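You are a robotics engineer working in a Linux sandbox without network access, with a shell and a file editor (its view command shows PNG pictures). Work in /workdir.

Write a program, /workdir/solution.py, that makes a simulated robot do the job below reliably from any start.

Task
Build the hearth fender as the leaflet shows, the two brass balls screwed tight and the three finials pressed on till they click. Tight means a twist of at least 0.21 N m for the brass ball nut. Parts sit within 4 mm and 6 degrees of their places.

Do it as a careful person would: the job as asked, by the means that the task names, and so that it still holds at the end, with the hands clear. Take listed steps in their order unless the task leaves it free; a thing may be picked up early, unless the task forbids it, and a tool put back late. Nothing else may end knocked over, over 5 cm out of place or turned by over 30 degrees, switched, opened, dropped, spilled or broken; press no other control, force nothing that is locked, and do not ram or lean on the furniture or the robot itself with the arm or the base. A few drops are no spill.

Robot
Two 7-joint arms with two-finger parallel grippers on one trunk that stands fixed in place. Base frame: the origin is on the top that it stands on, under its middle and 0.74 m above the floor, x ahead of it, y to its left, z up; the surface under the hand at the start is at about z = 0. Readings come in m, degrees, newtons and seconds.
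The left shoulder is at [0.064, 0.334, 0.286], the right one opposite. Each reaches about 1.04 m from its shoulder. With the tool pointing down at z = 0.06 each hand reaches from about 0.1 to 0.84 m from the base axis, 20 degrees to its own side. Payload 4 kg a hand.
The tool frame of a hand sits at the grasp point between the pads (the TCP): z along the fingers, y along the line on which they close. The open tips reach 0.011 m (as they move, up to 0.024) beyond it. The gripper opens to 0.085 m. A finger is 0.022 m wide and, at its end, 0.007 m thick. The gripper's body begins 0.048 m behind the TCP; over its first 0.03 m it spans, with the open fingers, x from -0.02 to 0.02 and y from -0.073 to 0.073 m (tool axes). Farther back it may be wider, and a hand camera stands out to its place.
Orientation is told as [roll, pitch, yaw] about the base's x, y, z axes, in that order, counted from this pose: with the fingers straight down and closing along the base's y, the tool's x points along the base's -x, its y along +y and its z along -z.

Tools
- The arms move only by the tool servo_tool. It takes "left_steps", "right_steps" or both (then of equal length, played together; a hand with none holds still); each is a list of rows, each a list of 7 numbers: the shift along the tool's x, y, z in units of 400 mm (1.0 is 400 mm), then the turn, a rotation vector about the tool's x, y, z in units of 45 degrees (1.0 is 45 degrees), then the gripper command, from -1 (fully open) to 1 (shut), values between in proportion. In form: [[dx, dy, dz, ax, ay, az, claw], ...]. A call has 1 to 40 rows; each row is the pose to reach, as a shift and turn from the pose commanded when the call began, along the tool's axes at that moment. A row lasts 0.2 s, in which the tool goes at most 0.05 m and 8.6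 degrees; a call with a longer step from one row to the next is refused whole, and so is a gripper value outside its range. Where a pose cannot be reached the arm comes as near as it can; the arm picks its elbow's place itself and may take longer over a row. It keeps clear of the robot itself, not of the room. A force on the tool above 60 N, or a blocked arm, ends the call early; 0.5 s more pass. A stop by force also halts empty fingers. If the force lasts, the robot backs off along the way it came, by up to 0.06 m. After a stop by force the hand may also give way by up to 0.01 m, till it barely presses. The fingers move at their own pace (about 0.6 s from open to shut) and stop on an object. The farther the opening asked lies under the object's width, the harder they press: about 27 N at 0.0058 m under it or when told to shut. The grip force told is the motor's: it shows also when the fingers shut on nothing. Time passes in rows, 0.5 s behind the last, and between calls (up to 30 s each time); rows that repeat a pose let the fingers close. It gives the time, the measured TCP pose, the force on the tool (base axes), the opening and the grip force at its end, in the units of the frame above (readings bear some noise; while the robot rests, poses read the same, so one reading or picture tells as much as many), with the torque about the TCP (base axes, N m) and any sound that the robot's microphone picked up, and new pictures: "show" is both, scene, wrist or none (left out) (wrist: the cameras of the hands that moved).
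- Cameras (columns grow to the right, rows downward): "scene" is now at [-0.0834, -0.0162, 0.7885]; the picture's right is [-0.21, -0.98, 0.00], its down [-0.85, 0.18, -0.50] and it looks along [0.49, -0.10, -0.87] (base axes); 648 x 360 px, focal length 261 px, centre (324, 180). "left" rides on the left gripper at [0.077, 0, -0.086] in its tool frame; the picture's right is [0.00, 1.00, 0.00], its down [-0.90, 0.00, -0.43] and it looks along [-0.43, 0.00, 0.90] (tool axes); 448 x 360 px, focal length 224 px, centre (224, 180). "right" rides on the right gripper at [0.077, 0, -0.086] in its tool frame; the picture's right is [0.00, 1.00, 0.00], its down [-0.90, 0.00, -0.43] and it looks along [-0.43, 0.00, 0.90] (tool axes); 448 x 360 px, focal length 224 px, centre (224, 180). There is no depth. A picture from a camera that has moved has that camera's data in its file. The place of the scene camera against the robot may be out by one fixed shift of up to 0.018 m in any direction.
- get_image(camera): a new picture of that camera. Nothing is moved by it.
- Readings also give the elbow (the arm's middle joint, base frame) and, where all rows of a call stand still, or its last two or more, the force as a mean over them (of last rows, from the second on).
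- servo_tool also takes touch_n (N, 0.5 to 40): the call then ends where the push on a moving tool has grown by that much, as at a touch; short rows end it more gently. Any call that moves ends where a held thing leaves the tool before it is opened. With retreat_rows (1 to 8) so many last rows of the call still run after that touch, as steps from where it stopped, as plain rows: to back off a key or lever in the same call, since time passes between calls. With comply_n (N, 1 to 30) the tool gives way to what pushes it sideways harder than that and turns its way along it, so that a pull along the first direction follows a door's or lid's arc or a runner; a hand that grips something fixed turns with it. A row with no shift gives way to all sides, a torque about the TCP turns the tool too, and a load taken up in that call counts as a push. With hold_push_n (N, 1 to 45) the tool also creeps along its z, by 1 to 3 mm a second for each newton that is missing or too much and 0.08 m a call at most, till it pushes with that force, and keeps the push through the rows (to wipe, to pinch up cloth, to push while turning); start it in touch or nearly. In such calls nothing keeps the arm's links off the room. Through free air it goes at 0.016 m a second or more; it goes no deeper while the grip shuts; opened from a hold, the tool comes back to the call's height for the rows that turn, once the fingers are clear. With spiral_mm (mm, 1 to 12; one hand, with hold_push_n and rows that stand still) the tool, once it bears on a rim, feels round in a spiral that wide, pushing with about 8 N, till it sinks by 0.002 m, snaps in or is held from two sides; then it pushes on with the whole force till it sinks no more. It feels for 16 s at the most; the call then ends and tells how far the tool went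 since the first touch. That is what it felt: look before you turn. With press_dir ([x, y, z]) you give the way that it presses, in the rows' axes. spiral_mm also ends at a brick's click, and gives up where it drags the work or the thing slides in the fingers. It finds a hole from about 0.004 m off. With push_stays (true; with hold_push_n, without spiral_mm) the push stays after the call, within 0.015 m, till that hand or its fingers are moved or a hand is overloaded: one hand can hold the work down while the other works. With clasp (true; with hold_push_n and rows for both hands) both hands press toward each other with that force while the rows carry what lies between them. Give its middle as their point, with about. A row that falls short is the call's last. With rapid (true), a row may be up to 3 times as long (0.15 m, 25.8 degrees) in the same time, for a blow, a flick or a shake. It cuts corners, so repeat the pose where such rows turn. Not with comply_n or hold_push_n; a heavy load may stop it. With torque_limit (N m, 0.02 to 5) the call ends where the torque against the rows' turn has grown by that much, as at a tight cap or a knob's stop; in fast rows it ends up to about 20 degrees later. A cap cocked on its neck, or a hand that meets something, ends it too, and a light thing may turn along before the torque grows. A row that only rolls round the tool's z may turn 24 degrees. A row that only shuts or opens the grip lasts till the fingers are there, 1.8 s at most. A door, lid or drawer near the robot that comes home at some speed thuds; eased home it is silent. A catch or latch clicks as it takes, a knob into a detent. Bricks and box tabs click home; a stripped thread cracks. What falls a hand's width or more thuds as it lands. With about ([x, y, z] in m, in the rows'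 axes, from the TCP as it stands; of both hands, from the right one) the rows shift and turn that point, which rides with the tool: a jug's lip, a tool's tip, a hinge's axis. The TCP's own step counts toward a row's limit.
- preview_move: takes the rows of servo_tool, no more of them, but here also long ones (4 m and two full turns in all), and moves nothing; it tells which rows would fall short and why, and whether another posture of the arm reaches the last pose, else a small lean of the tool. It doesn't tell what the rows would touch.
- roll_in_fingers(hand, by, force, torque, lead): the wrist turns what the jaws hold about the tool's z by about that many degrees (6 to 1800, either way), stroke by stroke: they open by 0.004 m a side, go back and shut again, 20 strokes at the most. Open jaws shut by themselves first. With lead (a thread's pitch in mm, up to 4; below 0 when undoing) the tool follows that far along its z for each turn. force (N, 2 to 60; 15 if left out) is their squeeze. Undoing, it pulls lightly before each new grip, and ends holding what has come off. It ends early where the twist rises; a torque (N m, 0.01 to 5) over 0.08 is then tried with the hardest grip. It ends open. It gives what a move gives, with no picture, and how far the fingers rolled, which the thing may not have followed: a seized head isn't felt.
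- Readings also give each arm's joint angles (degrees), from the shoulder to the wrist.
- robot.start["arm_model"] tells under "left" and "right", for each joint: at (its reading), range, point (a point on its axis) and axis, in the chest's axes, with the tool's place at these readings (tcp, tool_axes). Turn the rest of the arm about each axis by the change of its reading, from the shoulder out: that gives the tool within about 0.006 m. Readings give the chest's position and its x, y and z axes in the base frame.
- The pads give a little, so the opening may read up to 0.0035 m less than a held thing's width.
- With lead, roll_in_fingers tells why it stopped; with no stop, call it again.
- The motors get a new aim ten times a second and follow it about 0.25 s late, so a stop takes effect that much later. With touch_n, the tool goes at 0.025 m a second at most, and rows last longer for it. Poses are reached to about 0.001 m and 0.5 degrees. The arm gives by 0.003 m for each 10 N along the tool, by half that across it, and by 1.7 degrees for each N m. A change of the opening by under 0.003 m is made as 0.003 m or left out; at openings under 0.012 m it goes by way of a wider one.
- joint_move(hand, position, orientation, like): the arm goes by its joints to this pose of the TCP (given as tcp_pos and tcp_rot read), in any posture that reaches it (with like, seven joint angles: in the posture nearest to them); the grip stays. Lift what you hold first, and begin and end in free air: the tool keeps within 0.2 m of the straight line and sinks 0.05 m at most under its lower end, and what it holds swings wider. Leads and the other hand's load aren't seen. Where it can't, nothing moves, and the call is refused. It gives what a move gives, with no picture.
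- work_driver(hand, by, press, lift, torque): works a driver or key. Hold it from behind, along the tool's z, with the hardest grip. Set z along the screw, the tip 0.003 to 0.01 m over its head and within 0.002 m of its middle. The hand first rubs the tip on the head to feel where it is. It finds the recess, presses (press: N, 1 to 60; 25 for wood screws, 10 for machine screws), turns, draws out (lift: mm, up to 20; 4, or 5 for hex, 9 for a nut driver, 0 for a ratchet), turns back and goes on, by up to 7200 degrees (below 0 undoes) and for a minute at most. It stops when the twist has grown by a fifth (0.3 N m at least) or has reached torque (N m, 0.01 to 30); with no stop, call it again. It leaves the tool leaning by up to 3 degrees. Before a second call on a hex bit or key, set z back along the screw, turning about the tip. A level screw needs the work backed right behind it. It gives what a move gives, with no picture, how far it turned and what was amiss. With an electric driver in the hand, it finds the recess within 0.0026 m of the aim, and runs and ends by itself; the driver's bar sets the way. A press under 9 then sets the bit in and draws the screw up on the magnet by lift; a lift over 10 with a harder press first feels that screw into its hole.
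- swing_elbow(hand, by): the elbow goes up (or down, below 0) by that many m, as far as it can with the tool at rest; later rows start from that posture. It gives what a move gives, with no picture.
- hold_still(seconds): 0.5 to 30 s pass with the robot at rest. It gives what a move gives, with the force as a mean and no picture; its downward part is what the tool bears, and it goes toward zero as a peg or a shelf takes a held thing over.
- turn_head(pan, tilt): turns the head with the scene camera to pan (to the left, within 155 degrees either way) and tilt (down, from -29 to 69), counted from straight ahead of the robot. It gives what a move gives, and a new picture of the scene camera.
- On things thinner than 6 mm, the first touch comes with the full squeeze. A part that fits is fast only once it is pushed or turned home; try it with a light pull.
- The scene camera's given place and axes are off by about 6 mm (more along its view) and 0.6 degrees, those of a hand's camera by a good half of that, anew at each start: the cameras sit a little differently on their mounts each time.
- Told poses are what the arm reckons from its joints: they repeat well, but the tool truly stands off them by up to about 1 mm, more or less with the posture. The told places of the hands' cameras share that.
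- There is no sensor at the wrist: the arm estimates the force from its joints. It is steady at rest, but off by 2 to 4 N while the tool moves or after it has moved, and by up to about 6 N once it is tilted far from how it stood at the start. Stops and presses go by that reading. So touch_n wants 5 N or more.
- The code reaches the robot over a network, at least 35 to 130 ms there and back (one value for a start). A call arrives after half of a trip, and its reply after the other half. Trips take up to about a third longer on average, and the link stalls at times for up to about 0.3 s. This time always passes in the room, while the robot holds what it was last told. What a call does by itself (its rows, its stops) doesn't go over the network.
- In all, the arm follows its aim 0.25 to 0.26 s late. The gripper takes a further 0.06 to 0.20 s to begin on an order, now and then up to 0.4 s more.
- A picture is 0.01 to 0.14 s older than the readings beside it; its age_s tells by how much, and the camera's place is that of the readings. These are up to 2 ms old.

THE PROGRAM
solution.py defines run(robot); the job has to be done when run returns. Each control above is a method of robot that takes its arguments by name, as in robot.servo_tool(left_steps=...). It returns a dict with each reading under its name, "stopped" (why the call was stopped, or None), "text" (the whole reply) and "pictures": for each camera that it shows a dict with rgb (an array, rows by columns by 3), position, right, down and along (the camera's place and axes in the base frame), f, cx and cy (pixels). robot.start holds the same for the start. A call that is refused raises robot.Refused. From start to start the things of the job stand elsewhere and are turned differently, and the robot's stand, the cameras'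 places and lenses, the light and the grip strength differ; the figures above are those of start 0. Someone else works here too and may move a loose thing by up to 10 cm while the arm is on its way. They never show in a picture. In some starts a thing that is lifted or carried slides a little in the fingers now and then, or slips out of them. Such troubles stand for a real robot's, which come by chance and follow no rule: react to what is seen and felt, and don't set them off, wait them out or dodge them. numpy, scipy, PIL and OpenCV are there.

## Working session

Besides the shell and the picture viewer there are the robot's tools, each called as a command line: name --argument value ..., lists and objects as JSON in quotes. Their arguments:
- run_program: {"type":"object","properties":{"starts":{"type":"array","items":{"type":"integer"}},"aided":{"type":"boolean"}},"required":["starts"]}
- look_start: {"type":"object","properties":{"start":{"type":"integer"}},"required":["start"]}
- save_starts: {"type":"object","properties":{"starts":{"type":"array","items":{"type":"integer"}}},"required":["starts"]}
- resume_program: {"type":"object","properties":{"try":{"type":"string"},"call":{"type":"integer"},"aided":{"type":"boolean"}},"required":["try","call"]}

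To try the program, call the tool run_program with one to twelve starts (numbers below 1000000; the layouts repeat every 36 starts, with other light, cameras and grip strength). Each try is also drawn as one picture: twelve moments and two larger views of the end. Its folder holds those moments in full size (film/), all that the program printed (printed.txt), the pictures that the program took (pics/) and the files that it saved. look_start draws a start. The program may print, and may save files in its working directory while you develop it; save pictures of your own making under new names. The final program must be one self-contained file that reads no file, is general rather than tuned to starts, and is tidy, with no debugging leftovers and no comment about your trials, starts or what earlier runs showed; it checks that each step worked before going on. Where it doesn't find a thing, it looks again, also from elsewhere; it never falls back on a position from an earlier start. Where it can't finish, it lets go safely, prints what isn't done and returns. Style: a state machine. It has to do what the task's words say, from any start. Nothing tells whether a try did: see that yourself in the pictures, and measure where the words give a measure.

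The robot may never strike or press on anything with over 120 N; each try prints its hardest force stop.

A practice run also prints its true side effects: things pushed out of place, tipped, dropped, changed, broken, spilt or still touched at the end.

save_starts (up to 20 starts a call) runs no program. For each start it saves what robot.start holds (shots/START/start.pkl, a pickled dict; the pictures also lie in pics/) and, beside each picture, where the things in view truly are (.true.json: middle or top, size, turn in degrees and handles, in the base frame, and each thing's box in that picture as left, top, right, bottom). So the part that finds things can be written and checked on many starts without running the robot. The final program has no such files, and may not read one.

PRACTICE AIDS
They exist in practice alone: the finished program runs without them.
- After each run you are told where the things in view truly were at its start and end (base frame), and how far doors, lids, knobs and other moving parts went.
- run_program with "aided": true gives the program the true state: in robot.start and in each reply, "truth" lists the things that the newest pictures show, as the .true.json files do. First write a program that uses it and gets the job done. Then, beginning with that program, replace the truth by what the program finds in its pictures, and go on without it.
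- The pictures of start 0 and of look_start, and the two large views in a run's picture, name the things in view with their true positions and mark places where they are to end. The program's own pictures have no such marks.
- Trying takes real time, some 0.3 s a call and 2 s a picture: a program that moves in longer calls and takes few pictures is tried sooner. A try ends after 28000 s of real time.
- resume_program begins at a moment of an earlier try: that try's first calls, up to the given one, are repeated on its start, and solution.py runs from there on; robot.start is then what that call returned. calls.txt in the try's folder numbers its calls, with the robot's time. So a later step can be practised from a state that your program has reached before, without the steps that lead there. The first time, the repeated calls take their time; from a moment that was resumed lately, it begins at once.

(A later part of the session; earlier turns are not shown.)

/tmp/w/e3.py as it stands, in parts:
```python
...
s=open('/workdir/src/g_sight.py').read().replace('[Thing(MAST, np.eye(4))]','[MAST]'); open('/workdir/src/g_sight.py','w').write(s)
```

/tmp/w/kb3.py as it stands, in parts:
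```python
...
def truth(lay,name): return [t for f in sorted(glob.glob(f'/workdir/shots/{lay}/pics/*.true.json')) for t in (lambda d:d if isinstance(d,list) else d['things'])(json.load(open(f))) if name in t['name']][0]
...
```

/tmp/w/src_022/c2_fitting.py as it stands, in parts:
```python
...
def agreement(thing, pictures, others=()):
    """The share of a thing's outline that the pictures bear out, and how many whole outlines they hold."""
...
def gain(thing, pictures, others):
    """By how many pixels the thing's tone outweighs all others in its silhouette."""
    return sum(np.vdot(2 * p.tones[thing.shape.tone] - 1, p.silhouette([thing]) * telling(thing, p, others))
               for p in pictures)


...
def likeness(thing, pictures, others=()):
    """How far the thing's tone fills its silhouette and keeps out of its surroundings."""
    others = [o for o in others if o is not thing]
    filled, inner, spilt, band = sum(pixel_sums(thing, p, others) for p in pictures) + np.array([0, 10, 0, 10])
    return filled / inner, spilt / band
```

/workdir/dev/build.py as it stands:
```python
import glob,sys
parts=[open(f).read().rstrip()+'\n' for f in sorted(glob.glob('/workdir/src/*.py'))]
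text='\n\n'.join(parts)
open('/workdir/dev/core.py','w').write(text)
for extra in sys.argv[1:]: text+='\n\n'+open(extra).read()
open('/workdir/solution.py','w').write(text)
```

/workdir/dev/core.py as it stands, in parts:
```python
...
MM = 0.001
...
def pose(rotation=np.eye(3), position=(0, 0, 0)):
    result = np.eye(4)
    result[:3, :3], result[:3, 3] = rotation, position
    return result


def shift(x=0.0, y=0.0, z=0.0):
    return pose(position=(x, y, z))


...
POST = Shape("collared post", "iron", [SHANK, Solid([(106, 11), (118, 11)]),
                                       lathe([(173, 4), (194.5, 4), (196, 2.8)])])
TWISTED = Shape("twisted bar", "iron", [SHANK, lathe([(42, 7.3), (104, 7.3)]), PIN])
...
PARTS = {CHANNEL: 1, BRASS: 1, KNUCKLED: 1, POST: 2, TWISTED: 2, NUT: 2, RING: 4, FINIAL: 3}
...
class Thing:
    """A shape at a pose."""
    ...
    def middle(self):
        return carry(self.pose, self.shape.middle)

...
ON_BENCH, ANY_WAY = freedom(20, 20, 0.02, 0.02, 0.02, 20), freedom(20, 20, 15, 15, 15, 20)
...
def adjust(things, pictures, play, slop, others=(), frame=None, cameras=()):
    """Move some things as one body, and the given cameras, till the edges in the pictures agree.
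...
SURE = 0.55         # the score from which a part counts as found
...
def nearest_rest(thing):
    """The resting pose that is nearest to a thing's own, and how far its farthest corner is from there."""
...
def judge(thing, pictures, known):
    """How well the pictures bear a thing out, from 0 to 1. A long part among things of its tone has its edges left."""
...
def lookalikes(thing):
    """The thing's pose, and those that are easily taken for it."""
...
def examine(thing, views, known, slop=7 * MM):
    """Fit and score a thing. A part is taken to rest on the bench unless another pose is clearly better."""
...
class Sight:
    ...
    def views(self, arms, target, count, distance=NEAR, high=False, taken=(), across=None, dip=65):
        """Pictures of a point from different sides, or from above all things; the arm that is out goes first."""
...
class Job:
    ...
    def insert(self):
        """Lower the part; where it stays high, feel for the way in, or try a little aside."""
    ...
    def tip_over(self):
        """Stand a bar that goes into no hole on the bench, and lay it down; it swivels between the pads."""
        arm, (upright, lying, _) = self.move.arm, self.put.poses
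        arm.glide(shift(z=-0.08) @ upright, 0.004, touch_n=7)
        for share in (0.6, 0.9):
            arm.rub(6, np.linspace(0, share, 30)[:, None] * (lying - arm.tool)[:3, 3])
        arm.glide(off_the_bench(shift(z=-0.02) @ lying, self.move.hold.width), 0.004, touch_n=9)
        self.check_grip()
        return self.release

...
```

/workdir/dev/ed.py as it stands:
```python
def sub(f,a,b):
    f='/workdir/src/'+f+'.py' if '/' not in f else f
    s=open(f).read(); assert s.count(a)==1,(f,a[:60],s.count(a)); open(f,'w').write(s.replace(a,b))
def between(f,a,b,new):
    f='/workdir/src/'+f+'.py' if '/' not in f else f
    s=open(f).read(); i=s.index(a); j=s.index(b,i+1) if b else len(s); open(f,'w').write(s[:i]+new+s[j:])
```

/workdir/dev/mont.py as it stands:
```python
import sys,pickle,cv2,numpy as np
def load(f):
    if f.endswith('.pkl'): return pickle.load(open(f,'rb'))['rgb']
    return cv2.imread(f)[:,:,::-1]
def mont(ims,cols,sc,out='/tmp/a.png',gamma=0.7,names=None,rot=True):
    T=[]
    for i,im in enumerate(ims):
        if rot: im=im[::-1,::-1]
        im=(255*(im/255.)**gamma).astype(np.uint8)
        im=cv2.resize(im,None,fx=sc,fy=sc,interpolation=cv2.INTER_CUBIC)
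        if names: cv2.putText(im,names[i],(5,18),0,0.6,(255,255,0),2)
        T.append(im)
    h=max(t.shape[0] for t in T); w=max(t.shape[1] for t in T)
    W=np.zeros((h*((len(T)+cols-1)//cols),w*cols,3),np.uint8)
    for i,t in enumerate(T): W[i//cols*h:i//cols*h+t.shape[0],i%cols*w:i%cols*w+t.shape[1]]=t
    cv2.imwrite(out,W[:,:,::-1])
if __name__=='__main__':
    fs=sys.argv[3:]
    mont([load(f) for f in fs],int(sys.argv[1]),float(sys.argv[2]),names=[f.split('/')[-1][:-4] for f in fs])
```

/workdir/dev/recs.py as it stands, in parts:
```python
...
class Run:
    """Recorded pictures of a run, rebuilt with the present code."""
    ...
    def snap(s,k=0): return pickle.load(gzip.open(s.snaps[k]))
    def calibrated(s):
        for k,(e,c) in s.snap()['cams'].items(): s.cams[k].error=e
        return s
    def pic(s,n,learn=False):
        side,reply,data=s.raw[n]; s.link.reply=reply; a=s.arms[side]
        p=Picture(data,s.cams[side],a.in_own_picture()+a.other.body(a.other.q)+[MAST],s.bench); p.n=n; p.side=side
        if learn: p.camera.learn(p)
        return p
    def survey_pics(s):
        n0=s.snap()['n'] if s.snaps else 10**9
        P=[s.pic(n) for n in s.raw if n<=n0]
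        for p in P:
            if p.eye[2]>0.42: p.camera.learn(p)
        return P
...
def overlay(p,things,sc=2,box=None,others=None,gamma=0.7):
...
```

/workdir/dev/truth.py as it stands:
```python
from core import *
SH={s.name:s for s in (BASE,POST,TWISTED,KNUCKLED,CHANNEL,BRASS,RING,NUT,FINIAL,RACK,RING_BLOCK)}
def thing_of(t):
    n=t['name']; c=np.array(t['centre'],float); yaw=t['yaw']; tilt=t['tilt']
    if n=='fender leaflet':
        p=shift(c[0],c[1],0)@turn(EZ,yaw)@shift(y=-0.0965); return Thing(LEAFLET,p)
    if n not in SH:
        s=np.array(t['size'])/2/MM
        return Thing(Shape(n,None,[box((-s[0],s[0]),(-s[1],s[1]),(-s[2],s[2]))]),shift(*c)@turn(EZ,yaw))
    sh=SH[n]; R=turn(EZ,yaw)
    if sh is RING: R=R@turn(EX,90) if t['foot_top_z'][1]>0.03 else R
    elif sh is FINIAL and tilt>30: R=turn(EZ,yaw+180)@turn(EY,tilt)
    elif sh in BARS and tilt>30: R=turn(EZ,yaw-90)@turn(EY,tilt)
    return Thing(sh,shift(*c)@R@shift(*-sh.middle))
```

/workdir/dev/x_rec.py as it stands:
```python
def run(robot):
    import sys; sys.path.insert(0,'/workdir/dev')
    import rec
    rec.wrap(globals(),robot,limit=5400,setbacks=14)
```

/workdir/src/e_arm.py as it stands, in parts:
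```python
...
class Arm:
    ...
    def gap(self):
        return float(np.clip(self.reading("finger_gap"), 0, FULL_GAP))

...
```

```bash
cd /workdir && cat src/c3_search.py
```

```text
# ----------------------------------------------------------------------------- searching the bench

CELL = 3 * MM
SURE = 0.55         # the score from which a part counts as found
LEVELS = np.array([4, 12, 22, 34, 43, 56, 76, 100, 128, 160, 190]) * MM


def plan_view(picture, image, corner, size, height, cell=CELL):
    """An image of the picture as it falls on a grid at this height; rows go with y, columns with x."""
    plane = np.column_stack([cell * EX, cell * EY, np.append(corner, height) - picture.eye])
    lens = np.array([[picture.focal, 0, picture.centre[0]], [0, picture.focal, picture.centre[1]], [0, 0, 1]])
    return cv2.warpPerspective(image, lens @ picture.pose[:3, :3].T @ plane, tuple(map(int, size)),
                               flags=cv2.INTER_LINEAR | cv2.WARP_INVERSE_MAP)


def steepness(picture):
    """For each pixel the sine of its ray's dip; zero where the robot is in the way."""
    rows, columns = picture.clear.shape
    uv = np.stack(np.meshgrid(np.arange(columns), np.arange(rows)), -1)
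    return np.float32((-unit(picture.rays(uv))[..., 2]).clip(0, None) * picture.clear)


class Bench:
    """The bench top: a rectangle under the robot that is warmer in hue than the floor and the walls."""
    LENGTH, WIDTH, STEP = 2.075, 0.82, 0.008

    def __init__(self, pictures):
        places, slopes = (np.vstack(rows) for rows in zip(*map(self.edges, pictures)))
        across = max((heading(degrees) for degrees in np.arange(0, 180, 0.4)),
                     key=lambda way: self.borders(places, slopes, way, self.WIDTH)[0])
        self.axes = np.array([np.cross(across, EZ), across])
        sides = self.borders(places, slopes, across, self.WIDTH)[1]
        inside = np.abs(places @ across[:2] - sides.mean()) < self.WIDTH / 2
        ends = self.borders(places[inside], slopes[inside], self.axes[0], self.LENGTH)[1]
        self.low, self.high = np.column_stack([ends, sides])
        frame = aimed(EZ, self.axes[0])
        bounds = np.column_stack([self.low + 0.02, self.high - 0.02]) / MM
        self.top = Thing(Shape("bench", "bench", [box(*bounds, (-20, 0))]), frame)
        wall = Shape("wall with window", None, [box((-1600, 1600), (22, 400), (-700, 1600)),
                                                box((200 - self.LENGTH / 2 / MM, self.LENGTH / 2 / MM - 200),
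                                                    (-8, 400), (90, 1600))])
        self.walls = [Thing(wall, frame @ shift(ends.mean(), side) @ turn(EZ, 180 * (side < 0)))
                      for side in sides if abs(side) > 0.2]

    def edges(self, picture):
        """Places at the bench's height where the hue changes, and toward where it gets warmer."""
        corner, size = np.array([-0.5, -1.8]), (300, 450)
        logs = np.log(cv2.GaussianBlur(np.float32(picture.rgb), (0, 0), 1) + 4)
        warmth, seen = (plan_view(picture, image, corner, size, 0, self.STEP)
                        for image in (logs[..., 0] - logs[..., 2], np.float32(steepness(picture) > 0.38)))
        slopes = np.dstack(np.gradient(cv2.GaussianBlur(warmth, (0, 0), 1))[::-1])
        strength = np.linalg.norm(slopes, axis=-1)
        rows, columns = np.nonzero((grown(seen, -4) > 0.99) & (strength > 0.008))
        return corner + self.STEP * np.column_stack([columns, rows]), (slopes / (strength[..., None] + 0.03))[rows, columns]

    def borders(self, places, slopes, way, span):
        """The best pair of edges across a way, span apart and on both sides of the robot; first its score."""
        count = int(2.2 / self.STEP)
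        bins = np.round(places @ way[:2] / self.STEP).astype(int).clip(-count, count) + count
        weights = slopes @ way[:2] * (unit(slopes) @ way[:2]) ** 6
        profile = ndimage.gaussian_filter1d(np.bincount(bins, weights, 2 * count + 1), 1)
        low, high = np.arange(-count, 0)[:, None], np.arange(1, count + 1)
        scores = np.sqrt(profile[low + count].clip(2, None)) + np.sqrt((-profile[high + count]).clip(2, None))
        scores -= ((high - low) * self.STEP / span - 1) ** 2 / 0.025 ** 2
        row, column = np.unravel_index(scores.argmax(), scores.shape)
        return scores.max(), self.STEP * np.array([low[row, 0], high[column]])

    def contains(self, points, margin=0.0):
        places = points @ self.axes.T
        return ((places > self.low + margin) & (places < self.high - margin)).all(-1)

    def keep_wall_behind(self, leaflet):
        """Till a leaflet shows where the wall is, one is taken to be on each side that is not the robot's."""
        self.walls = [min(self.walls, key=lambda wall: abs(carry(inverse(wall.pose), leaflet.middle)[1]))]


def rested(shape, rotation, rise=0.0):
    """The pose in which a shape, turned so, touches the bench with its middle over the origin."""
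    at = rotation @ shift(*-shape.middle)
    return shift(z=rise - carry(at, shape.vertices)[:, 2].min()) @ at


def rests(shape):
    """The poses in which a shape stays on the bench."""
    tilts = {RING: (90, 0), NUT: (0, 70), FINIAL: (104, 0, 89), POST: (0, 87.3), TWISTED: (0, 90), KNUCKLED: (95.2, 0)}
    return [rested(shape, turn(EY, tilt)) for tilt in tilts.get(shape, [0])]


def nearest_rest(thing):
    """The resting pose that is nearest to a thing's own, and how far its farthest corner is from there."""
    shape, axis, options = thing.shape, thing.pose[:3, 2], []
    for rest in rests(shape):
        tilt = angle(rest[:3, 2], EZ if axis[2] >= 0 or shape not in (RING, BRASS) else -EZ)
        at = (shift(*thing.middle[:2], carry(rest, shape.middle)[2])
              @ turn(np.cross(EZ, axis) + 1e-9 * EX, tilt - angle(axis, EZ)) @ shift(*-thing.middle) @ thing.pose)
        options.append((at, np.linalg.norm(carry(at - thing.pose, shape.vertices), axis=1).max()))
    return min(options, key=lambda option: option[1])


def odd_rests(shape):
    """Poses of a shape that lies on other things, or has fallen."""
    long_ = shape in BARS + RAILS
    lying = turn(EY, 0 if shape in RAILS else 90)
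    poses = [rested(shape, turn(EY, tilt) @ lying, rise * MM)
             for tilt in ((0, 14, -14, 30, -30) if long_ else (0, 25, -25)) for rise in (0, 12, 26, 42)]
    return poses + [rested(shape, turn(EX, roll)) for roll in (90, 180) if shape in RAILS]


def scattered(points, count):
    """So many of the points, spread evenly."""
    chosen, gaps = [], np.full(len(points), np.inf)
    for _ in range(min(count, len(points))):
        chosen.append(gaps.argmax())
        gaps = np.minimum(gaps, np.linalg.norm(points - points[chosen[-1]], axis=1))
    return points[chosen]


def stencil(shape, rest):
    """Points of the search levels that lie in a resting shape, and points close around it."""
    if shape is LEAFLET:
        shape = Shape("foot", None, [box((-210, 210), (0, 193), (0, 8))])
    corners = carry(rest, shape.vertices)
    low, high = corners.min(0), corners.max(0)
    step = max(1.5 * MM, np.sqrt(np.prod((high - low)[:2])) / 50)
    levels = LEVELS[(LEVELS > low[2]) & (LEVELS < high[2])]
    levels = levels if len(levels) else LEVELS[[np.abs(LEVELS - (low[2] + high[2]) / 2).argmin()]]
    grid = np.stack(np.meshgrid(*(np.arange(a - 0.012, b + 0.012, step) for a, b in zip(low[:2], high[:2])), levels), -1)
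    grid = grid.reshape(-1, 3)
    depth = shape.distance(carry(inverse(rest), grid))
    return scattered(grid[depth < depth.min().clip(-3 * MM, None) + 1.8 * MM], 150), scattered(grid[np.abs(depth - 6 * MM) < 3 * MM], 150)


class Field:
    """How much each place over a part of the bench has a tone that no known thing accounts for."""

    def __init__(self, tone, pictures, known, bench, low, high):
        self.corner = np.asarray(low[:2]) - 0.15
        size = ((np.asarray(high[:2]) + 0.15 - self.corner) / CELL).astype(int)
        sums = np.zeros((len(LEVELS), size[1], size[0], 2), np.float32)
        for picture in pictures:
            weight = ramp(steepness(picture), 0.35, 1) ** 2 / np.float32(picture.eye[2]) * picture.over_bench
            weight *= 1 - picture.silhouette([t for t in known if t.shape.tone == tone], 2)
            image = np.dstack([picture.tones[tone] * weight, weight])
            for level, height in enumerate(LEVELS[LEVELS < picture.eye[2] - 0.05]):
                sums[level] += plan_view(picture, image, self.corner, size, height)
        self.values = (sums[..., 0] + 0.08) / (sums[..., 1] + 0.3)
        places = self.corner + CELL * np.stack(np.meshgrid(*map(np.arange, size)), -1)
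        self.wanted = ((places > low[:2]) & (places < high[:2])).all(-1)
        self.wanted &= bench.contains(np.dstack([places, 0 * places[..., :1]]))

    def means(self, points, cells, yaws):
        """For each cell and yaw the tone's mean over the points, turned by that yaw and put on that cell."""
        field = self.values
        turned = np.round(points @ spins(EZ, yaws).transpose(0, 2, 1) / CELL).astype(np.int32)
        levels = np.abs(points[:, 2:] - LEVELS).argmin(1)
        offsets = (levels * field.shape[1] + turned[..., 1]) * field.shape[2] + turned[..., 0]
        return np.stack([field.take(cells[:, None] + row, mode="clip").mean(1) for row in offsets], 1)

    def proposals(self, shape, rest, count):
        """The likeliest poses of a resting shape, each with its score."""
        inside, outside = stencil(shape, rest)
        anchor = inside[np.linalg.norm(inside - inside.mean(0), axis=1).argmin()]
        inside, outside = inside - anchor * (1, 1, 0), outside - anchor * (1, 1, 0)
        radius = np.linalg.norm(inside[:, :2], axis=1).max()
        notch = min(2.5 * CELL / radius, 0.5)
        likely = (self.values[np.abs(LEVELS - anchor[2]).argmin()] > 0.4) & self.wanted
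        likely &= ndimage.distance_transform_cdt(likely) * CELL < radius + 0.01
        likely[::2, ::2] = likely[1::2, 1::2] = False
        cells, yaws, width = np.flatnonzero(likely), np.arange(0, 2 * np.pi, notch), likely.shape[1]

        def scores(points, cells, yaws):
            return (self.means(inside[:points], cells, yaws)
                    - self.means(outside[:points], cells, yaws))

        cells = cells[np.argsort(-scores(14, cells, yaws).max(1))[:1500]]
        table, found = scores(60, cells, yaws), []
        around = (np.arange(-3, 4)[:, None] * width + np.arange(-3, 4)).ravel()
        while len(found) < count and table.size and table.max() > 0.12:
            row, column = np.unravel_index(table.argmax(), table.shape)
            near, fine = cells[row] + around, yaws[column] + np.linspace(-notch, notch, 5)
            close = scores(150, near, fine)
            k, j = np.unravel_index(close.argmax(), close.shape)
            place = self.corner + CELL * np.array([near[k] % width, near[k] // width])
            found.append((close.max(), shift(*place) @ turn(EZ, np.degrees(fine[j])) @ shift(*-anchor[:2]) @ rest))
            gaps = np.hypot(cells % width - cells[row] % width, cells // width - cells[row] // width) * CELL
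            table[gaps < max(0.012, 0.35 * radius)] = 0
        return found


def best_views(thing, pictures, count):
    """The pictures that show the most of a thing from nearest."""
    corners = carry(thing.pose, thing.shape.vertices)
    worth = [p.shows(p.project(corners)).mean() ** 2 / np.linalg.norm(thing.middle - p.eye) for p in pictures]
    return [pictures[k] for k in np.argsort(worth)[::-1][:count] if worth[k] > 0.15]


def overlaps(thing, others):
    """Whether a good part of a thing would lie in another one."""
    core = carry(thing.pose, filling(thing.shape))
    return any(np.mean(o.shape.distance(carry(inverse(o.pose), core)) < MM) > 0.25 for o in others
               if np.linalg.norm(o.middle - thing.middle) < 0.3)


@functools.cache
def filling(shape):
    spheres = shape.spheres[shape.spheres[:, 3] > 0]
    points = (spheres[:, None, :3] + 0.7 * spheres[:, None, 3:] * np.vstack([np.eye(3), -np.eye(3)])).reshape(-1, 3)
    return scattered(points[shape.distance(points) < 0], 40)


def judge(thing, pictures, known):
    """How well the pictures bear a thing out, from 0 to 1. A long part among things of its tone has its edges left."""
    outline, seen = agreement(thing, pictures, known)
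    filled, spilt = likeness(thing, pictures, known)
    score = outline * ramp(filled - (1 if thing.shape is LEAFLET else 2) * spilt, -0.4, 0.8)
    if thing.shape in BARS + RAILS and score < 0.7 < filled:
        edges = np.mean([support([thing], picture, known) for picture in pictures[:3]])
        score = max(score, min(0.7, 2 * edges - 0.7))
    return score * min(1, 0.6 + seen / 2)


def lookalikes(thing):
    """The thing's pose, and those that are easily taken for it."""
    shape, axis = thing.shape, thing.pose[:3, 2]
    if shape is RING or abs(axis[2]) > 0.7 and shape is not LEAFLET:
        return [thing.pose]
    pivot = EZ - axis[2] * axis * (shape in BARS and abs(axis[2]) > 0.12)
    centres = [thing.middle] + [carry(thing.pose, KNUCKLE * EZ)] * (shape is KNUCKLED)
    end_for_end = [shift(*centre) @ turn(pivot, 180) @ shift(*-centre) @ thing.pose for centre in centres]
    behind_a_bar = [thing.pose @ shift(y=0.02)] * (shape is LEAFLET)
    return [thing.pose, *end_for_end, *behind_a_bar]


def gap(thing, others):
    """The free room around a thing."""
    spheres = thing.shape.spheres
    return Obstacles(others).clearance(carry(thing.pose[None], spheres[:, :3]), spheres[:, 3])[0]


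def examine(thing, views, known, slop=7 * MM):
    """Fit and score a thing. A part is taken to rest on the bench unless another pose is clearly better."""
    shape, others, ways = thing.shape, [t for t in known if t is not thing], []

    def fitted(start, play):
        fit = Thing(shape, start)
        adjust([fit], views, play, slop, others)
        fit.score = judge(fit, views, others)
        return fit

    for start in lookalikes(thing) if views else ():
        rest, distance = nearest_rest(Thing(shape, start))
        fits = [fitted(rest, ON_BENCH)] if distance < 12 * MM or shape not in PARTS else []
        if shape in PARTS and (not fits or 0.1 < fits[0].score < 0.93 or distance > MM):
            fits.append(fitted(start, ANY_WAY))
            fits[-1].score -= 0.03 if gap(fits[-1], others) < 6 * MM else 0.15
            rest, distance = nearest_rest(fits[-1])
            if distance < 8 * MM:
                fits.append(fitted(rest, ON_BENCH))
        ways.append(max(fits, key=lambda fit: fit.score))
    ways = [way for way in ways if way.score >= max(w.score for w in ways) - 0.15 * (shape in BARS)]
    best = max(ways, key=lambda way: gain(way, views, others)) if len(ways) > 1 else next(iter(ways), None)
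    thing.score, thing.pose = (best.score, best.pose) if best else (0, thing.pose)
    if shape in BARS and thing.score > SURE / 2:
        evidence = kind_evidence(thing, views, others)
        thing.score -= 0.3 * ramp(max(evidence.values()) - evidence[shape], 0, 0.03)
    return thing.score


def discover(shape, count, field, pictures, known, doubt, least):
    """Up to so many things of this shape that are not yet known, the surest first."""
    tried, found = [], []

    def accept(score):
        for thing in sorted(tried, key=lambda t: -t.score):
            if thing.score > score and len(found) < count and not overlaps(thing, known + found):
                found.append(thing)

    for poses in (rests, odd_rests)[:1 + (shape in PARTS)]:
        if len(found) < count:
            proposals = [(contrast - doubt(Thing(shape, at)), Thing(shape, at))
                         for rest in poses(shape) for contrast, at in field.proposals(shape, rest, 2 * count + 6)]
            things = (thing for _, thing in sorted(proposals, key=lambda p: -p[0]) if not overlaps(thing, known + found))
            for thing in itertools.islice(things, 3 * count + 8):
                examine(thing, best_views(thing, pictures, 5), known + found)
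                thing.score -= doubt(thing)
                tried.append(thing)
                accept(0.88)
                if len(found) == count:
                    break
            accept(0.72)
    accept(least)
    return found


@functools.cache
def tumbles(shape):
    """The poses in which a nut or a finial may have come to rest; the first is upright."""
    tilts = range(70, 181, 10) if shape is NUT else (90, 105, 120)
    turns = [turn(EZ, yaw) @ turn(EY, tilt) for tilt in tilts for yaw in range(0, 360, 10)]
    return np.array([rested(shape, rotation) for rotation in (np.eye(4), *turns)])


def blob_misfits(part, poses, picture, others):
    """By how many mm a small part's blob differs in form from its outline in each pose; None if it is not whole."""
    frame = aimed(part.middle - picture.eye, picture.pose[:3, 0], part.middle)
    steps = np.arange(-100, 101) * 0.35 * MM
    plane = np.stack(np.meshgrid(steps, steps, 0), -1)[:, :, 0]
    uv = picture.project(carry(frame, plane))
    usable = picture.clear * (1 - picture.silhouette([o for o in others if o.shape.tone == part.shape.tone], 2))
    blobs = ndimage.label(ndimage.binary_fill_holes(lookup(picture.tones[part.shape.tone] * usable, uv) > 0.5))[0]
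    blob = blobs == blobs[100, 100]
    if (not blobs[100, 100] or lookup(usable, uv[ndimage.binary_dilation(blob, iterations=3)]).min() < 0.5
            or Obstacles(others).hides(picture.eye, carry(frame, plane[blob][::20]), 2 * MM).any()):
        return None
    ways = np.array([heading(degrees) for degrees in range(0, 360, 10)])
    corners = carry(inverse(frame) @ poses, part.shape.vertices)
    corners /= 1 + corners[..., 2:] / np.linalg.norm(part.middle - picture.eye)
    excess = ((corners @ ways.T).max(1) - (plane[blob] @ ways.T).max(0)) / MM
    size_and_place = np.column_stack([np.ones(len(ways)), ways[:, :2]])
    return (excess - excess @ size_and_place @ np.linalg.pinv(size_and_place)).std(1)


def orient(part, views, others):
    """Find how a nut or a finial is tilted, from views of its sides. Tells the score of that pose."""
    shape, lowest = part.shape, carry(part.pose, part.shape.vertices)[:, 2].min()
    poses = shift(*part.middle[:2], lowest * (lowest > 7 * MM)) @ tumbles(shape)
    misfits = [m for m in (blob_misfits(part, poses, view, others) for view in views) if m is not None]
    if len(misfits) > 1:
        part.pose = poses[(np.mean(misfits, 0) * np.where(np.arange(len(poses)), 1, 0.75)).argmin()]
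    elif shape is NUT:
        part.pose = poses[0]
    swing = 0.02 if part.pose[2, 2] > 0.99 else 4 if shape is NUT else 20
    fits = [Thing(shape, start) for start in (lookalikes(part) if shape is FINIAL else [part.pose])]
    for fit in fits:
        adjust([fit], views, freedom(10, 10, 3 if lowest > 7 * MM else 0.1, swing, swing, swing), 7 * MM, others)
        fit.score = judge(fit, views, others)
    best = max(fits, key=lambda fit: fit.score)
    rest, distance = nearest_rest(best)
    part.pose, part.score = rest if distance < 2.5 * MM else best.pose, best.score
    return part.score


def kind_evidence(bar, pictures, others):
    """For each kind of bar, how much better than a twisted one it explains the pictures of this bar."""
    sums = {shape: sum(pixel_sums(Thing(shape, bar.pose), p, others) for p in pictures) for shape in BARS}
    filled, inner, spilt, band = sums[TWISTED] + (0, 10, 0, 10)
    limit = 0.55 * filled / inner + 0.45 * spilt / band
    return {shape: (s[0] - sums[TWISTED][0] - limit * (s[1] - sums[TWISTED][1])) / inner for shape, s in sums.items()}


def kind_of(thing, pictures, others):
    """The thing's shape, unless it is a bar that is clearly of another kind."""
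    evidence = kind_evidence(thing, pictures, others) if thing.shape in BARS else {thing.shape: 0}
    return max(evidence, key=lambda shape: evidence[shape] + 0.02 * (shape is thing.shape))


def side_views(rack, pictures):
    """The best of the pictures in which the bars in the block stand apart."""
    row = Thing(RACK, shift(z=0.09) @ rack.pose)
    pictures = [p for p in pictures if abs(unit(p.eye - row.middle) @ rack.pose[:3, 1]) > 0.25]
    return [p for p in best_views(row, pictures, 4) if p.shows(p.project(row.middle))]


def bars_in_rack(rack, missing, views, known):
    """The missing bars that stand in the holes of the block."""
    bars = [Thing(TWISTED, rack.pose @ shift(x * MM, 0, RACK_FLOOR)) for x in RACK_PLACES]
    evidence, found = {}, []
    for bar in bars:
        others = [t for t in known + bars if t not in (rack, bar)]
        adjust([bar], views, IN_HOLE, 4 * MM, others + [rack], bar.pose)
        bar.score = np.subtract(*likeness(bar, views, others))
        evidence[bar] = kind_evidence(bar, views, others)
    bars = sorted((bar for bar in bars if bar.score > 0.27), key=lambda bar: -bar.score)
    for shape, least in ((KNUCKLED, 0.04), (POST, 0.0), (TWISTED, 0.0)):
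        likely = [bar for bar in bars if bar not in found and evidence[bar][shape] >= least]
        for bar in sorted(likely, key=lambda bar: -evidence[bar][shape])[:missing[shape]]:
            bar.shape = shape
            found.append(bar)
    return found


class Clutter:
    """Points of whatever stands on the bench that no known thing accounts for."""
    HEIGHTS = np.append(np.arange(5, 60, 6), np.arange(68, 170, 14)) * MM

    def __init__(self, pictures=(), known=()):
        corner, size = np.array([-0.2, -1.0]), (470, 640)
        sums = np.zeros((len(self.HEIGHTS), size[1], size[0], 2), np.float32)
        for picture in pictures:
            weight = ramp(steepness(picture), 0.45, 0.6) * picture.over_bench * (1 - picture.silhouette(known, 2))
            bare = np.float32(picture.tones["bench"] > 0.5)
            image = np.dstack([(1 - bare) * weight, grown(bare, -1) * weight])
            for level, height in enumerate(self.HEIGHTS[self.HEIGHTS < picture.eye[2] - 0.04]):
                sums[level] += plan_view(picture, image, corner, size, height)
        taken = (sums[..., 0] > 1.4) & (sums[..., 1] < 0.4 + 0.12 * sums[..., 0])
        labels, count = ndimage.label(taken)
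        standing = np.isin(np.arange(count + 1), labels[0]) & (np.bincount(labels.ravel()) > 12)
        level, row, column = np.nonzero(taken & standing[labels])
        self.keep(np.column_stack([corner + CELL * np.column_stack([column, row]), self.HEIGHTS[level]]))
        self.leave_out(known)

    def keep(self, points):
        self.points, self.tree = points, cKDTree(points)

    def leave_out(self, things):
        stays = np.ones(len(self.points), bool)
        for thing in things:
            near = np.flatnonzero(np.linalg.norm(self.points - thing.middle, axis=1) < 0.3)
            stays[near] &= thing.shape.distance(carry(inverse(thing.pose), self.points[near])) > 4 * MM
        self.keep(self.points[stays])

    def carve(self, pictures):
        """Drop the points through which two of the pictures show the bench."""
        bare = sum(lookup(grown(np.float32(p.tones["bench"] > 0.5) * p.over_bench * p.clear, -1), p.project(self.points))
                   for p in pictures)
        self.keep(self.points[bare < 1.5])

    def clearance(self, centres, radii, most=0.04):
        """For each stack of spheres the free room around it, up to most."""
        radii = np.broadcast_to(radii, centres.shape[:2])
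        low, gaps = centres[..., 2] - radii < self.HEIGHTS[-1] + most, np.full(radii.shape, most)
        gaps[low] = self.tree.query(centres[low], distance_upper_bound=most + radii.max())[0] - radii[low]
        return gaps.min(1).clip(None, most)
```

```bash
cd /workdir && cat /tmp/w/ims.py; cat > /tmp/w/tw.py <<'EOF'
import sys; sys.path.insert(0,'/workdir/dev')
from recs import *
R=Run('022_start175',upto=300).calibrated()
for p in R.survey_pics(): pass
k=[i for i,f in enumerate(R.snaps) if 'snap_0291' in f or 'snap_0248' in f][0]; s=R.snap(k); print(s['n'])
things=[Thing(SH[a],p) for a,p,_ in s['things']]
bar=[t for t in things if t.shape is TWISTED and t.pose[2,2]<0.5][0]
P=[R.pic(n) for n in (238,241,298)]
print([ (t['centre'],t['tilt'],t['yaw']) for t in R.truth[241] if 'twisted' in t['name']], bar.middle,bar.pose[:3,2])
mont([overlay(p,[bar],1) for p in P],3,'/tmp/a.png') if 0 else cv2.imwrite('/tmp/a.png',np.hstack([overlay(p,[bar],1) for p in P])[:,:,::-1])
others=[t for t in things if t is not bar]
for dz in (-60,-45,-30,-15,0,15,30,45,60):
    t=Thing(TWISTED,bar.pose@shift(z=dz*MM)); sc=examine(t,P[:2],others); print(dz,round(sc,2),t.middle.round(3),t.pose[:3,2].round(2))
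EOF
python3 /tmp/w/tw.py
```

```text
import sys,cv2,numpy as np,glob
cols=int(sys.argv[1]); sc=float(sys.argv[2]); ims=[]
for a in sys.argv[3:]:
    r,ns=a.split(':')
    for n in ns.split(','):
        for f in sorted(glob.glob('/workdir/runs/%s/ov/%04d_*'%(r,int(n)))):
            im=cv2.resize(cv2.imread(f),None,fx=sc,fy=sc,interpolation=cv2.INTER_AREA); cv2.putText(im,r[-4:]+' '+f.split('/')[-1][:-4],(4,14),0,0.5,(255,255,0),1); ims.append(im)
while len(ims)%cols: ims.append(0*ims[0])
cv2.imwrite('/tmp/a.png',np.vstack([np.hstack(ims[k:k+cols]) for k in range(0,len(ims),cols)]))
248
[([0.284, 0.407, 0.106], 0, -103.0), ([0.559, -0.498, 0.008], 90, 1.0)] [ 0.50961221 -0.49728103  0.00730159] [-9.99998088e-01  1.95569008e-03 -1.40953426e-05]
-60 0.99 [ 0.56  -0.497  0.007] [ 1. -0.  0.]
-45 0.99 [ 0.56  -0.497  0.007] [ 1. -0.  0.]
-30 0.88 [ 0.537 -0.497  0.007] [-1.  0. -0.]
-15 0.88 [ 0.537 -0.497  0.007] [-1.  0. -0.]
0 0.72 [ 0.516 -0.497  0.007] [-1.  0. -0.]
15 0.64 [ 0.504 -0.497  0.007] [-1.  0. -0.]
30 0.54 [ 0.488 -0.497  0.007] [-1. -0. -0.]
45 0.43 [ 0.468 -0.498  0.007] [-1.   -0.01 -0.  ]
60 0.19 [ 0.463 -0.497  0.007] [1. 0. 0.]
```

View /tmp/a.png

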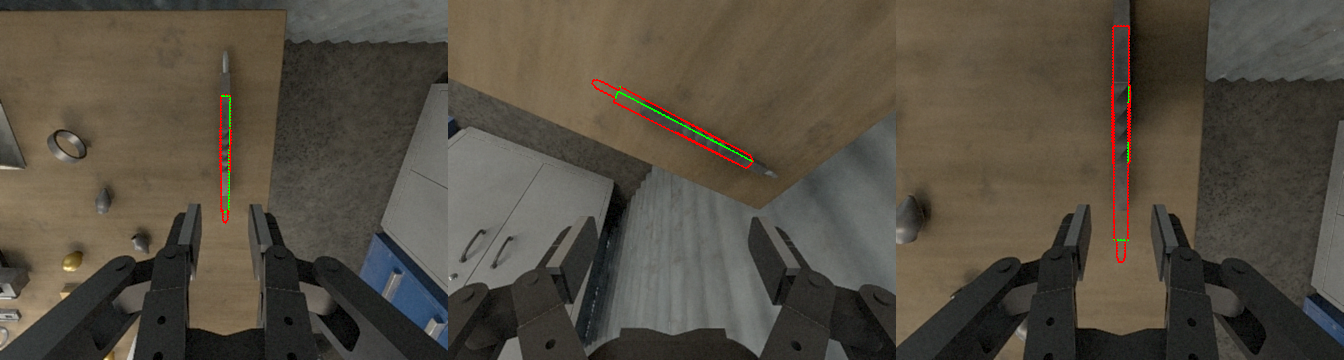

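```bash
cd /workdir && sed -n '505,1130p' runs/022_start175/log.txt | grep -v "^    \| pic \(left\|right\)$\|servo\|joint\|^== \(grip\|lift\|approach\|choose\|align\|withdraw\|recover\)\|PRINT Setback\|  load \|  fender \|TRUE over" | cut -c1-170 | sed 's/ cpu .*//' | paste -sd'|' | sed 's/| *== /\n/g' | cut -c1-330; cat /tmp/w/fa.txt /tmp/w/fb.txt
```

```text
  put lean 15 cost 1.3
set_down|  TRUE side twisted bar in tool [39.2, 0.3, 32.1] tilt 113 believed 90 gap 0.0149
release
verify
look_again|  move twisted bar [0.492, -0.5, 0.007] z[1.0, 0.02, -0.0] 0.67 right to [0.284, 0.408, 0.008] cost 7.7 grip [-0.02, 0.0, 0.118] lean 15 open 0.036000000000000004|  pre twisted bar [0.491, -0.502, 0.007] z[1.0, 0.01, -0.0] 0.67 support 0.59 like [0.67, 0.03] moved [-0.3, -0.8, -1.9] [0.2, 0.0, -14.8] err [41.6, 0.4, 0
bring|  put lean 75 cost 2.5
set_down|  TRUE side twisted bar in tool [-41.5, 0.5, 10.8] tilt 180 believed 0 gap 0.0149
insert|  height 51.4
bring|  put lean 75 cost 2.2
set_down|  TRUE side twisted bar in tool [-42.9, -0.4, -0.4] tilt 167 believed 0 gap 0.0149
insert|  height 73.0|!! SETBACK the twisted bar does not go in
put_aside
bring|  put lean 15 cost 1.2
set_down|  TRUE side twisted bar in tool [-41.6, -1.8, 4.1] tilt 81 believed 90 gap 0.0149
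release
verify
look_again|  move twisted bar [0.492, -0.5, 0.007] z[1.0, -0.01, 0.0] 0.73 right to [0.282, 0.363, 0.008] cost 8.1 grip [-0.02, 0.0, 0.118] lean 15 open 0.036000000000000004|  pre twisted bar [0.494, -0.5, 0.007] z[1.0, -0.01, -0.0] 0.73 support 0.56 like [0.71, 0.03] moved [-0.1, -1.0, 1.6] [-0.1, 0.0, -4.5] err [35.9, -1.5, 0.
bring|  put lean 75 cost 3.0
set_down|  TRUE side twisted bar in tool [-33.8, 0.3, 8.5] tilt 180 believed 0 gap 0.0149
insert|  height 43.3
bring|  put lean 75 cost 2.7
set_down|  TRUE side twisted bar in tool [-33.9, -0.9, 7.4] tilt 178 believed 0 gap 0.0149
insert|  height 43.2|!! SETBACK the twisted bar does not go in
put_aside
bring|  put lean 15 cost 1.1
set_down|  TRUE side twisted bar in tool [-35.4, -1.1, 8.4] tilt 88 believed 90 gap 0.0149
release
verify
look_again|  move twisted bar [0.488, -0.499, 0.007] z[1.0, 0.0, 0.0] 0.85 right to [0.281, 0.362, 0.008] cost 8.4 grip [-0.02, 0.0, 0.118] lean 15 open 0.036000000000000004|  pre twisted bar [0.489, -0.499, 0.007] z[1.0, 0.01, 0.0] 0.85 support 0.6 like [0.93, 0.03] moved [0.0, -0.1, 1.5] [-0.2, 0.0, -7.2] err [24.1, 0.4, 0.3] 
bring|  put lean 75 cost 3.0
set_down|  TRUE side twisted bar in tool [22.1, -0.7, 5.7] tilt 180 believed 0 gap 0.0149
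insert|  height 31.5
bring|  put lean 75 cost 2.7
set_down|  TRUE side twisted bar in tool [22.7, 0.4, 4.8] tilt 179 believed 0 gap 0.0149
insert|  height 31.5|!! SETBACK the twisted bar does not go in
put_aside
bring|  put lean 15 cost 1.2
set_down|  TRUE side twisted bar in tool [23.7, 0.5, 5.3] tilt 88 believed 90 gap 0.0149
release
verify
look_again|  move twisted bar [0.5, -0.5, 0.007] z[1.0, -0.0, 0.0] 0.82 right to [0.293, 0.407, 0.008] cost 9.3 grip [-0.018, 0.0, 0.115] lean 0 open 0.036000000000000004|  pre twisted bar [0.501, -0.501, 0.007] z[1.0, 0.0, 0.0] 0.82 support 0.62 like [0.86, 0.03] moved [-0.3, -1.3, 0.7] [-0.1, -0.0, -16.0] err [24.0, -0.4, 0.3]
bring|  put lean 90 cost 3.6
bring|  put lean 90 cost 3.6
put_aside
bring|  put lean 0 cost 0.6
set_down|  TRUE side twisted bar in tool [-25.0, -0.0, 0.4] tilt 90 believed 90 gap 0.0143
release
verify
look_again|  move twisted bar [0.5, -0.5, 0.007] z[1.0, -0.0, 0.0] 0.88 right to [0.28, 0.36, 0.008] cost 9.6 grip [-0.018, 0.0, 0.115] lean 0 open 0.036000000000000004|  pre twisted bar [0.501, -0.501, 0.007] z[1.0, 0.0, 0.0] 0.88 support 0.62 like [0.87, 0.02] moved [-0.1, -1.2, 0.6] [-0.3, 0.0, -8.3] err [23.9, -0.7, 0.3] [-0
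look_again|  move twisted bar [0.591, -0.526, 0.007] z[-1.0, 0.02, -0.0] 0.94 right to [0.268, 0.314, 0.008] cost 8.3 grip [-0.02, 0.0, 0.118] lean 15 open 0.036000000000000004
020_start108 poR0 poR1 knL*7 knL6 twR1 twR1 chL2 riR0 riR1 riL3 riR*2 riR1 brR1 nuR0 nuR*3 nuR1 fiL4 fiL5 fiR*2 fiL5 | The fender is built. 48s
017_start88 poL1 poL0 knR6 twL0 twL1 chL2 riR1 riL1 riR1 riL1 brL1 nuR0 nuL1 fiR4 fiR4 fiR8 fiR8 fiR*2 fiR6 | The fender is built. 48s
```

```bash
cd /workdir && sed -n 84,134p src/b1_shapes.py; sed -n '/^def pixel_sums/,$p' src/c2_fitting.py
```

```text
def squares(places, low, high, half):
    return [box((x - half, x + half), (-half, half), (low, high)) for x in places]


def make_base():
    solids = [box((-145, 145), (-16, 16), (12, 46))]
    for x in (-90, 90):
        solids.append(box((x - 10, x + 10), (-59, 59), (0, 10)))
        solids += [strut((x - 10, y, 10), (x + 10, y, 10), 10) for y in (-59, 59)]
    return Shape("fender base", "iron", solids, pits=squares(PLACES, 16, 44.2, 6.5))


SHANK = Solid([(0, 5), (1, 6), (173, 6)])
PIN = lathe([(173, 4), (191.5, 4), (197, 2)])
BASE = make_base()
FEET = Shape("ends of the base's feet", "iron", [box((x - 10, x + 10), (y - 14, y + 14), (0, 12))
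                                                 for x in (-90, 90) for y in (-54, 54)])
POST = Shape("collared post", "iron", [SHANK, Solid([(106, 11), (118, 11)]),
                                       lathe([(173, 4), (194.5, 4), (196, 2.8)])])
TWISTED = Shape("twisted bar", "iron", [SHANK, lathe([(42, 7.3), (104, 7.3)]), PIN])
KNUCKLED = Shape("knuckled bar", "iron", [
    SHANK, PIN, lathe([(64, 9), (71, 14.7), (79, 14.7), (86, 9)]),
    lathe([(57, 7), (59, 10.3), (62, 10.3)]), lathe([(88, 10.3), (91, 10.3), (93, 7)])])
CHANNEL = Shape("channel rail", "iron",
                [box((-140, 140), (-13, 13), (0, 8)), box((-140, 140), (9, 13), (8, 12)),
                 box((-140, 140), (-13, -9), (8, 12))], holes=squares(PLACES, 0, 8, 7.2))
BRASS = Shape("brass rail", "brass", [box((-140, 140), (-12, 12), (0, 8))],
              holes=[lathe([(0, 4.6), (8, 4.6)], shift(x * MM)) for x in PLACES])
RING = Shape("forged ring", "iron", [lathe([(-6, 23.3), (6, 23.3)])],
             holes=[lathe([(-6, 19.3), (6, 19.3)])])
NUT = Shape("brass ball nut", "brass", [
    lathe([(0, 8.5), (7, 8.5)]),
    lathe([(6, 8.5), (12, 13.3), (17, 15.3), (23, 15.3), (29, 12.5), (33, 8), (35, 3)])])
FINIAL = Shape("bud finial", "iron", [
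    lathe([(0, 9), (7, 9)]), lathe([(6, 8.8), (12, 11.4), (17, 12), (24, 10.6)]),
    lathe([(24, 10.6), (32, 7.3), (42, 1.8)])])
RACK = Shape("bar block", "wood", [box((-120, 120), (-40, 40), (0, 40))])
RING_BLOCK = Shape("ring block", "wood", [box((-112, 112), (-25, 25), (0, 16))])
LEAFLET = Shape("leaflet", "iron", [strut((0, 1, 1), (0, 152, 264), 1, 210), box((-210, 210), (0, 193), (0, 1))])
BARS, RAILS, ROUND = (POST, TWISTED, KNUCKLED), (CHANNEL, BRASS), (RING, NUT, FINIAL)
FIXTURES = {BASE: 1, LEAFLET: 2, RACK: 1, RING_BLOCK: 1}
PARTS = {CHANNEL: 1, BRASS: 1, KNUCKLED: 1, POST: 2, TWISTED: 2, NUT: 2, RING: 4, FINIAL: 3}

FULL_GAP = 0.0853


def tip_reach(gap):
    """How far the finger tips reach beyond the TCP."""
    return (np.sqrt(57.15 ** 2 - (gap / MM / 2 - 5.9) ** 2) - 32.95) * MM


def pixel_sums(thing, picture, others):
    """Sums of the thing's tone and of pixels, within its silhouette and in a band around it."""
    tone, usable, body = picture.tones[thing.shape.tone], telling(thing, picture, others), picture.silhouette([thing])
    width = int(9 * MM * picture.focal / np.linalg.norm(thing.middle - picture.eye))
    inner, band = grown(body, -1) * usable, (grown(body, 2 + width) - grown(body, 1)) * usable
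    return np.array([np.vdot(tone, inner), inner.sum(), np.vdot(tone, band), band.sum()])


def fills(thing, pictures, others, benefit):
    """Whether the thing's tone fills the pixels that tell, with so many of them given to it as a benefit of doubt."""
    filled, pixels, _, _ = sum(pixel_sums(thing, picture, others) for picture in pictures)
    return filled + benefit > pixels / 2


def likeness(thing, pictures, others=()):
    """How far the thing's tone fills its silhouette and keeps out of its surroundings."""
    others = [o for o in others if o is not thing]
    filled, inner, spilt, band = sum(pixel_sums(thing, p, others) for p in pictures) + np.array([0, 10, 0, 10])
    return filled / inner, spilt / band
```

```bash
cd /workdir && sed -n '/^def agreement/,/^def pixel_sums/p' src/c2_fitting.py; grep -n "def gain" -A8 src/*.py; cat >> /tmp/w/tw.py <<'EOF'
print('gain')
for dz in (-45,-30):
    t=Thing(TWISTED,bar.pose@shift(z=dz*MM)); sc=examine(t,P[:2],others); print(dz,round(sc,2),gain(t,P[:2],others),likeness(t,P[:2],others),agreement(t,P[:2],others))
EOF
python3 /tmp/w/tw.py | tail -3; cat /tmp/w/fa.txt /tmp/w/fb.txt
```

```text
def agreement(thing, pictures, others=()):
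    """The share of a thing's outline that the pictures bear out, and how many whole outlines they hold."""
    others = [o for o in others if o is not thing]
    screens, good, seen = Obstacles(others), 0.0, 0.0
    for picture in pictures:
        outline = Outline(thing, picture, screens)
        if outline.outer.sum() < 6:
            continue
        points = carry(thing.pose, outline.points)
        scale = max(1.0, 0.8 * MM * picture.focal / np.linalg.norm(thing.middle - picture.eye))
        strength, inner, outer = outline.profiles(np.linspace(-1, 1, 5) * scale)
        beyond = picture.project(points) + 2 * scale * outline.normals
        alike = [o for o in others if o.shape.tone == thing.shape.tone]
        blind = (lookup(picture.silhouette(alike, 1), beyond) > 0.5) | ~picture.shows(beyond)
        if thing.shape.tone == "iron":
            blind |= lookup(picture.over_bench, beyond) < 0.5
        parted = ramp((inner - outer).max(1), 0.15, 0.55)
        edged = ramp(strength.max(1), 0.08, 0.2) * inner.max(1)
        weight = np.where(blind, 0.2, 1) * outline.outer * outline.in_sight / outline.outer.sum()
        good += np.sum(weight * np.where(blind, edged, parted))
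        seen += weight.sum()
    return good / (seen + 0.02), seen


def support(things, picture, others=()):
    """How well edges in a picture lie under the things' edges, from 0 to 1."""
    outlines = [Outline(t, picture, Obstacles([o for o in (*things, *others) if o is not t])) for t in things]
    matches = [outline.match(1.1) for outline in outlines if len(outline.points)]
    worth = np.concatenate([np.zeros(0)] + [ramp(weight, 0, 0.08) / (1 + miss ** 2) for miss, weight in matches])
    return worth.sum() / (len(worth) + 10)


def telling(thing, picture, others):
    """The pixels whose tone tells whether the thing is there."""
    alike = picture.silhouette([o for o in others if o.shape.tone == thing.shape.tone], 2)
    before = picture.silhouette([o for o in others if o.top > thing.top], 1)
    return picture.clear * (1 - alike) * (1 - before) * (picture.over_bench if thing.shape.tone == "iron" else 1)


def gain(thing, pictures, others):
    """By how many pixels the thing's tone outweighs all others in its silhouette."""
    return sum(np.vdot(2 * p.tones[thing.shape.tone] - 1, p.silhouette([thing]) * telling(thing, p, others))
               for p in pictures)


def pixel_sums(thing, picture, others):
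src/c2_fitting.py:210:def gain(thing, pictures, others):
src/c2_fitting.py-211-    """By how many pixels the thing's tone outweighs all others in its silhouette."""
src/c2_fitting.py-212-    return sum(np.vdot(2 * p.tones[thing.shape.tone] - 1, p.silhouette([thing]) * telling(thing, p, others))
src/c2_fitting.py-213-               for p in pictures)
src/c2_fitting.py-214-
src/c2_fitting.py-215-
src/c2_fitting.py-216-def pixel_sums(thing, picture, others):
src/c2_fitting.py-217-    """Sums of the thing's tone and of pixels, within its silhouette and in a band around it."""
src/c2_fitting.py-218-    tone, usable, body = picture.tones[thing.shape.tone], telling(thing, picture, others), picture.silhouette([thing])
gain
-45 0.99 2924.4082 (np.float64(0.9627843081989034), np.float64(0.0003496031585563681)) (np.float64(0.9866500575327241), np.float64(2.0))
-30 0.88 2487.4697 (np.float64(0.9014882774855445), np.float64(0.021242115909891918)) (np.float64(0.8806733553282216), np.float64(2.0))
020_start108 poR0 poR1 knL*7 knL6 twR1 twR1 chL2 riR0 riR1 riL3 riR*2 riR1 brR1 nuR0 nuR*3 nuR1 fiL4 fiL5 fiR*2 fiL5 | The fender is built. 48s
017_start88 poL1 poL0 knR6 twL0 twL1 chL2 riR1 riL1 riR1 riL1 brL1 nuR0 nuL1 fiR4 fiR4 fiR8 fiR8 fiR*2 fiR6 | The fender is built. 48s
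```

```bash
cd /workdir && cat > /tmp/w/e1.py <<'EOF'
import sys; sys.path.insert(0,'/workdir/dev')
from ed import *
between('c3_search','''    shape, others, ways = thing.shape''','''    ways = [way for way in ways if way.score >=''','''    shape, others = thing.shape, [t for t in known if t is not thing]

    def fitted(start, play):
        fit = Thing(shape, start)
        adjust([fit], views, play, slop, others)
        fit.score = judge(fit, views, others)
        return fit

    def settled(start):
        rest, distance = nearest_rest(Thing(shape, start))
        fits = [fitted(rest, ON_BENCH)] if distance < 12 * MM or shape not in PARTS else []
        if shape in PARTS and (not fits or 0.1 < fits[0].score < 0.93 or distance > MM):
            fits.append(fitted(start, ANY_WAY))
            fits[-1].score -= 0.03 if gap(fits[-1], others) < 6 * MM else 0.15
            rest, distance = nearest_rest(fits[-1])
            if distance < 8 * MM:
                fits.append(fitted(rest, ON_BENCH))
        return max(fits, key=lambda fit: fit.score)

    ways = [settled(start) for start in lookalikes(thing) if views]
    if shape in (POST, TWISTED) and len(ways) > 1 and SURE / 2 < max(way.score for way in ways) < 0.95:
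        for way in ways[:2]:        # a lying bar fits fairly well anywhere along itself
            slid = [Thing(shape, way.pose @ shift(z=z * MM)) for z in range(-60, 61, 12)]
            ways.append(settled(max(slid, key=lambda trial: gain(trial, views[:3], others)).pose))
''')
sub('h_job','''self.move.hold.width), 0.004, touch_n=9)''','''self.move.hold.width), 0.004, touch_n=22)''')
EOF
python3 /tmp/w/e1.py; python3 dev/build.py dev/x_rec.py; python3 /tmp/w/tw.py; ps aux | grep fk2 | head; cat /tmp/w/fa.txt /tmp/w/fb.txt
```

```text
248
[([0.284, 0.407, 0.106], 0, -103.0), ([0.559, -0.498, 0.008], 90, 1.0)] [ 0.50961221 -0.49728103  0.00730159] [-9.99998088e-01  1.95569008e-03 -1.40953426e-05]
-60 0.99 [ 0.56  -0.497  0.007] [ 1. -0.  0.]
-45 0.99 [ 0.56  -0.497  0.007] [ 1. -0.  0.]
-30 0.99 [ 0.56  -0.497  0.007] [ 1. -0.  0.]
-15 0.99 [ 0.56  -0.497  0.007] [ 1. -0.  0.]
0 0.99 [ 0.561 -0.497  0.007] [ 1. -0.  0.]
15 0.99 [ 0.56  -0.497  0.007] [ 1. -0.  0.]
30 0.99 [ 0.56  -0.497  0.007] [ 1. -0.  0.]
45 0.88 [ 0.537 -0.497  0.007] [-1.  0. -0.]
60 0.85 [ 0.541 -0.497  0.007] [ 1. -0. -0.]
gain
-45 0.99 2924.4082 (np.float64(0.9627843081989034), np.float64(0.0003496031585563681)) (np.float64(0.9866500575327241), np.float64(2.0))
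-30 0.99 2936.7998 (np.float64(0.9665859837056426), np.float64(0.00038990313579914904)) (np.float64(0.9885513111819683), np.float64(2.0))
agent    11798  0.0  0.0   7696  3244 ?        S    08:16   0:00 timeout 3000 python3 /tmp/w/fk2.py 020_start108 015_start1 017_start74 015_start3 017_start76 020_start113 022_start150 017_start79 020_start116 020_start117 015_start10 017_start83 015_start12 022_start157 017_start86 022_start159
agent    11801  0.0  0.0   7696  3248 ?        S    08:16   0:00 timeout 3000 python3 /tmp/w/fk2.py 017_start88 020_start125 022_start163 022_start164 020_start129 022_start167 022_start170 022_start171 020_start136 022_start173 016_start66 022_start175 019_start68 022_start177 022_start178
agent    11933  0.0  0.0   4320  2612 ?        S    08:18   0:00 grep fk2
020_start108 poR0 poR1 knL*7 knL6 twR1 twR1 chL2 riR0 riR1 riL3 riR*2 riR1 brR1 nuR0 nuR*3 nuR1 fiL4 fiL5 fiR*2 fiL5 | The fender is built. 48s
015_start1 poL0 poL0 knR6 twL0 twL1 chL2 riL1 riL1 riR1 riR1 brL4 nuL0 nuL1 fiR4 fiR6 fiR5 fiL*2 fiL5 | The fender is built. 50s
017_start88 poL1 poL0 knR6 twL0 twL1 chL2 riR1 riL1 riR1 riL1 brL1 nuR0 nuL1 fiR4 fiR4 fiR8 fiR8 fiR*2 fiR6 | The fender is built. 48s
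```

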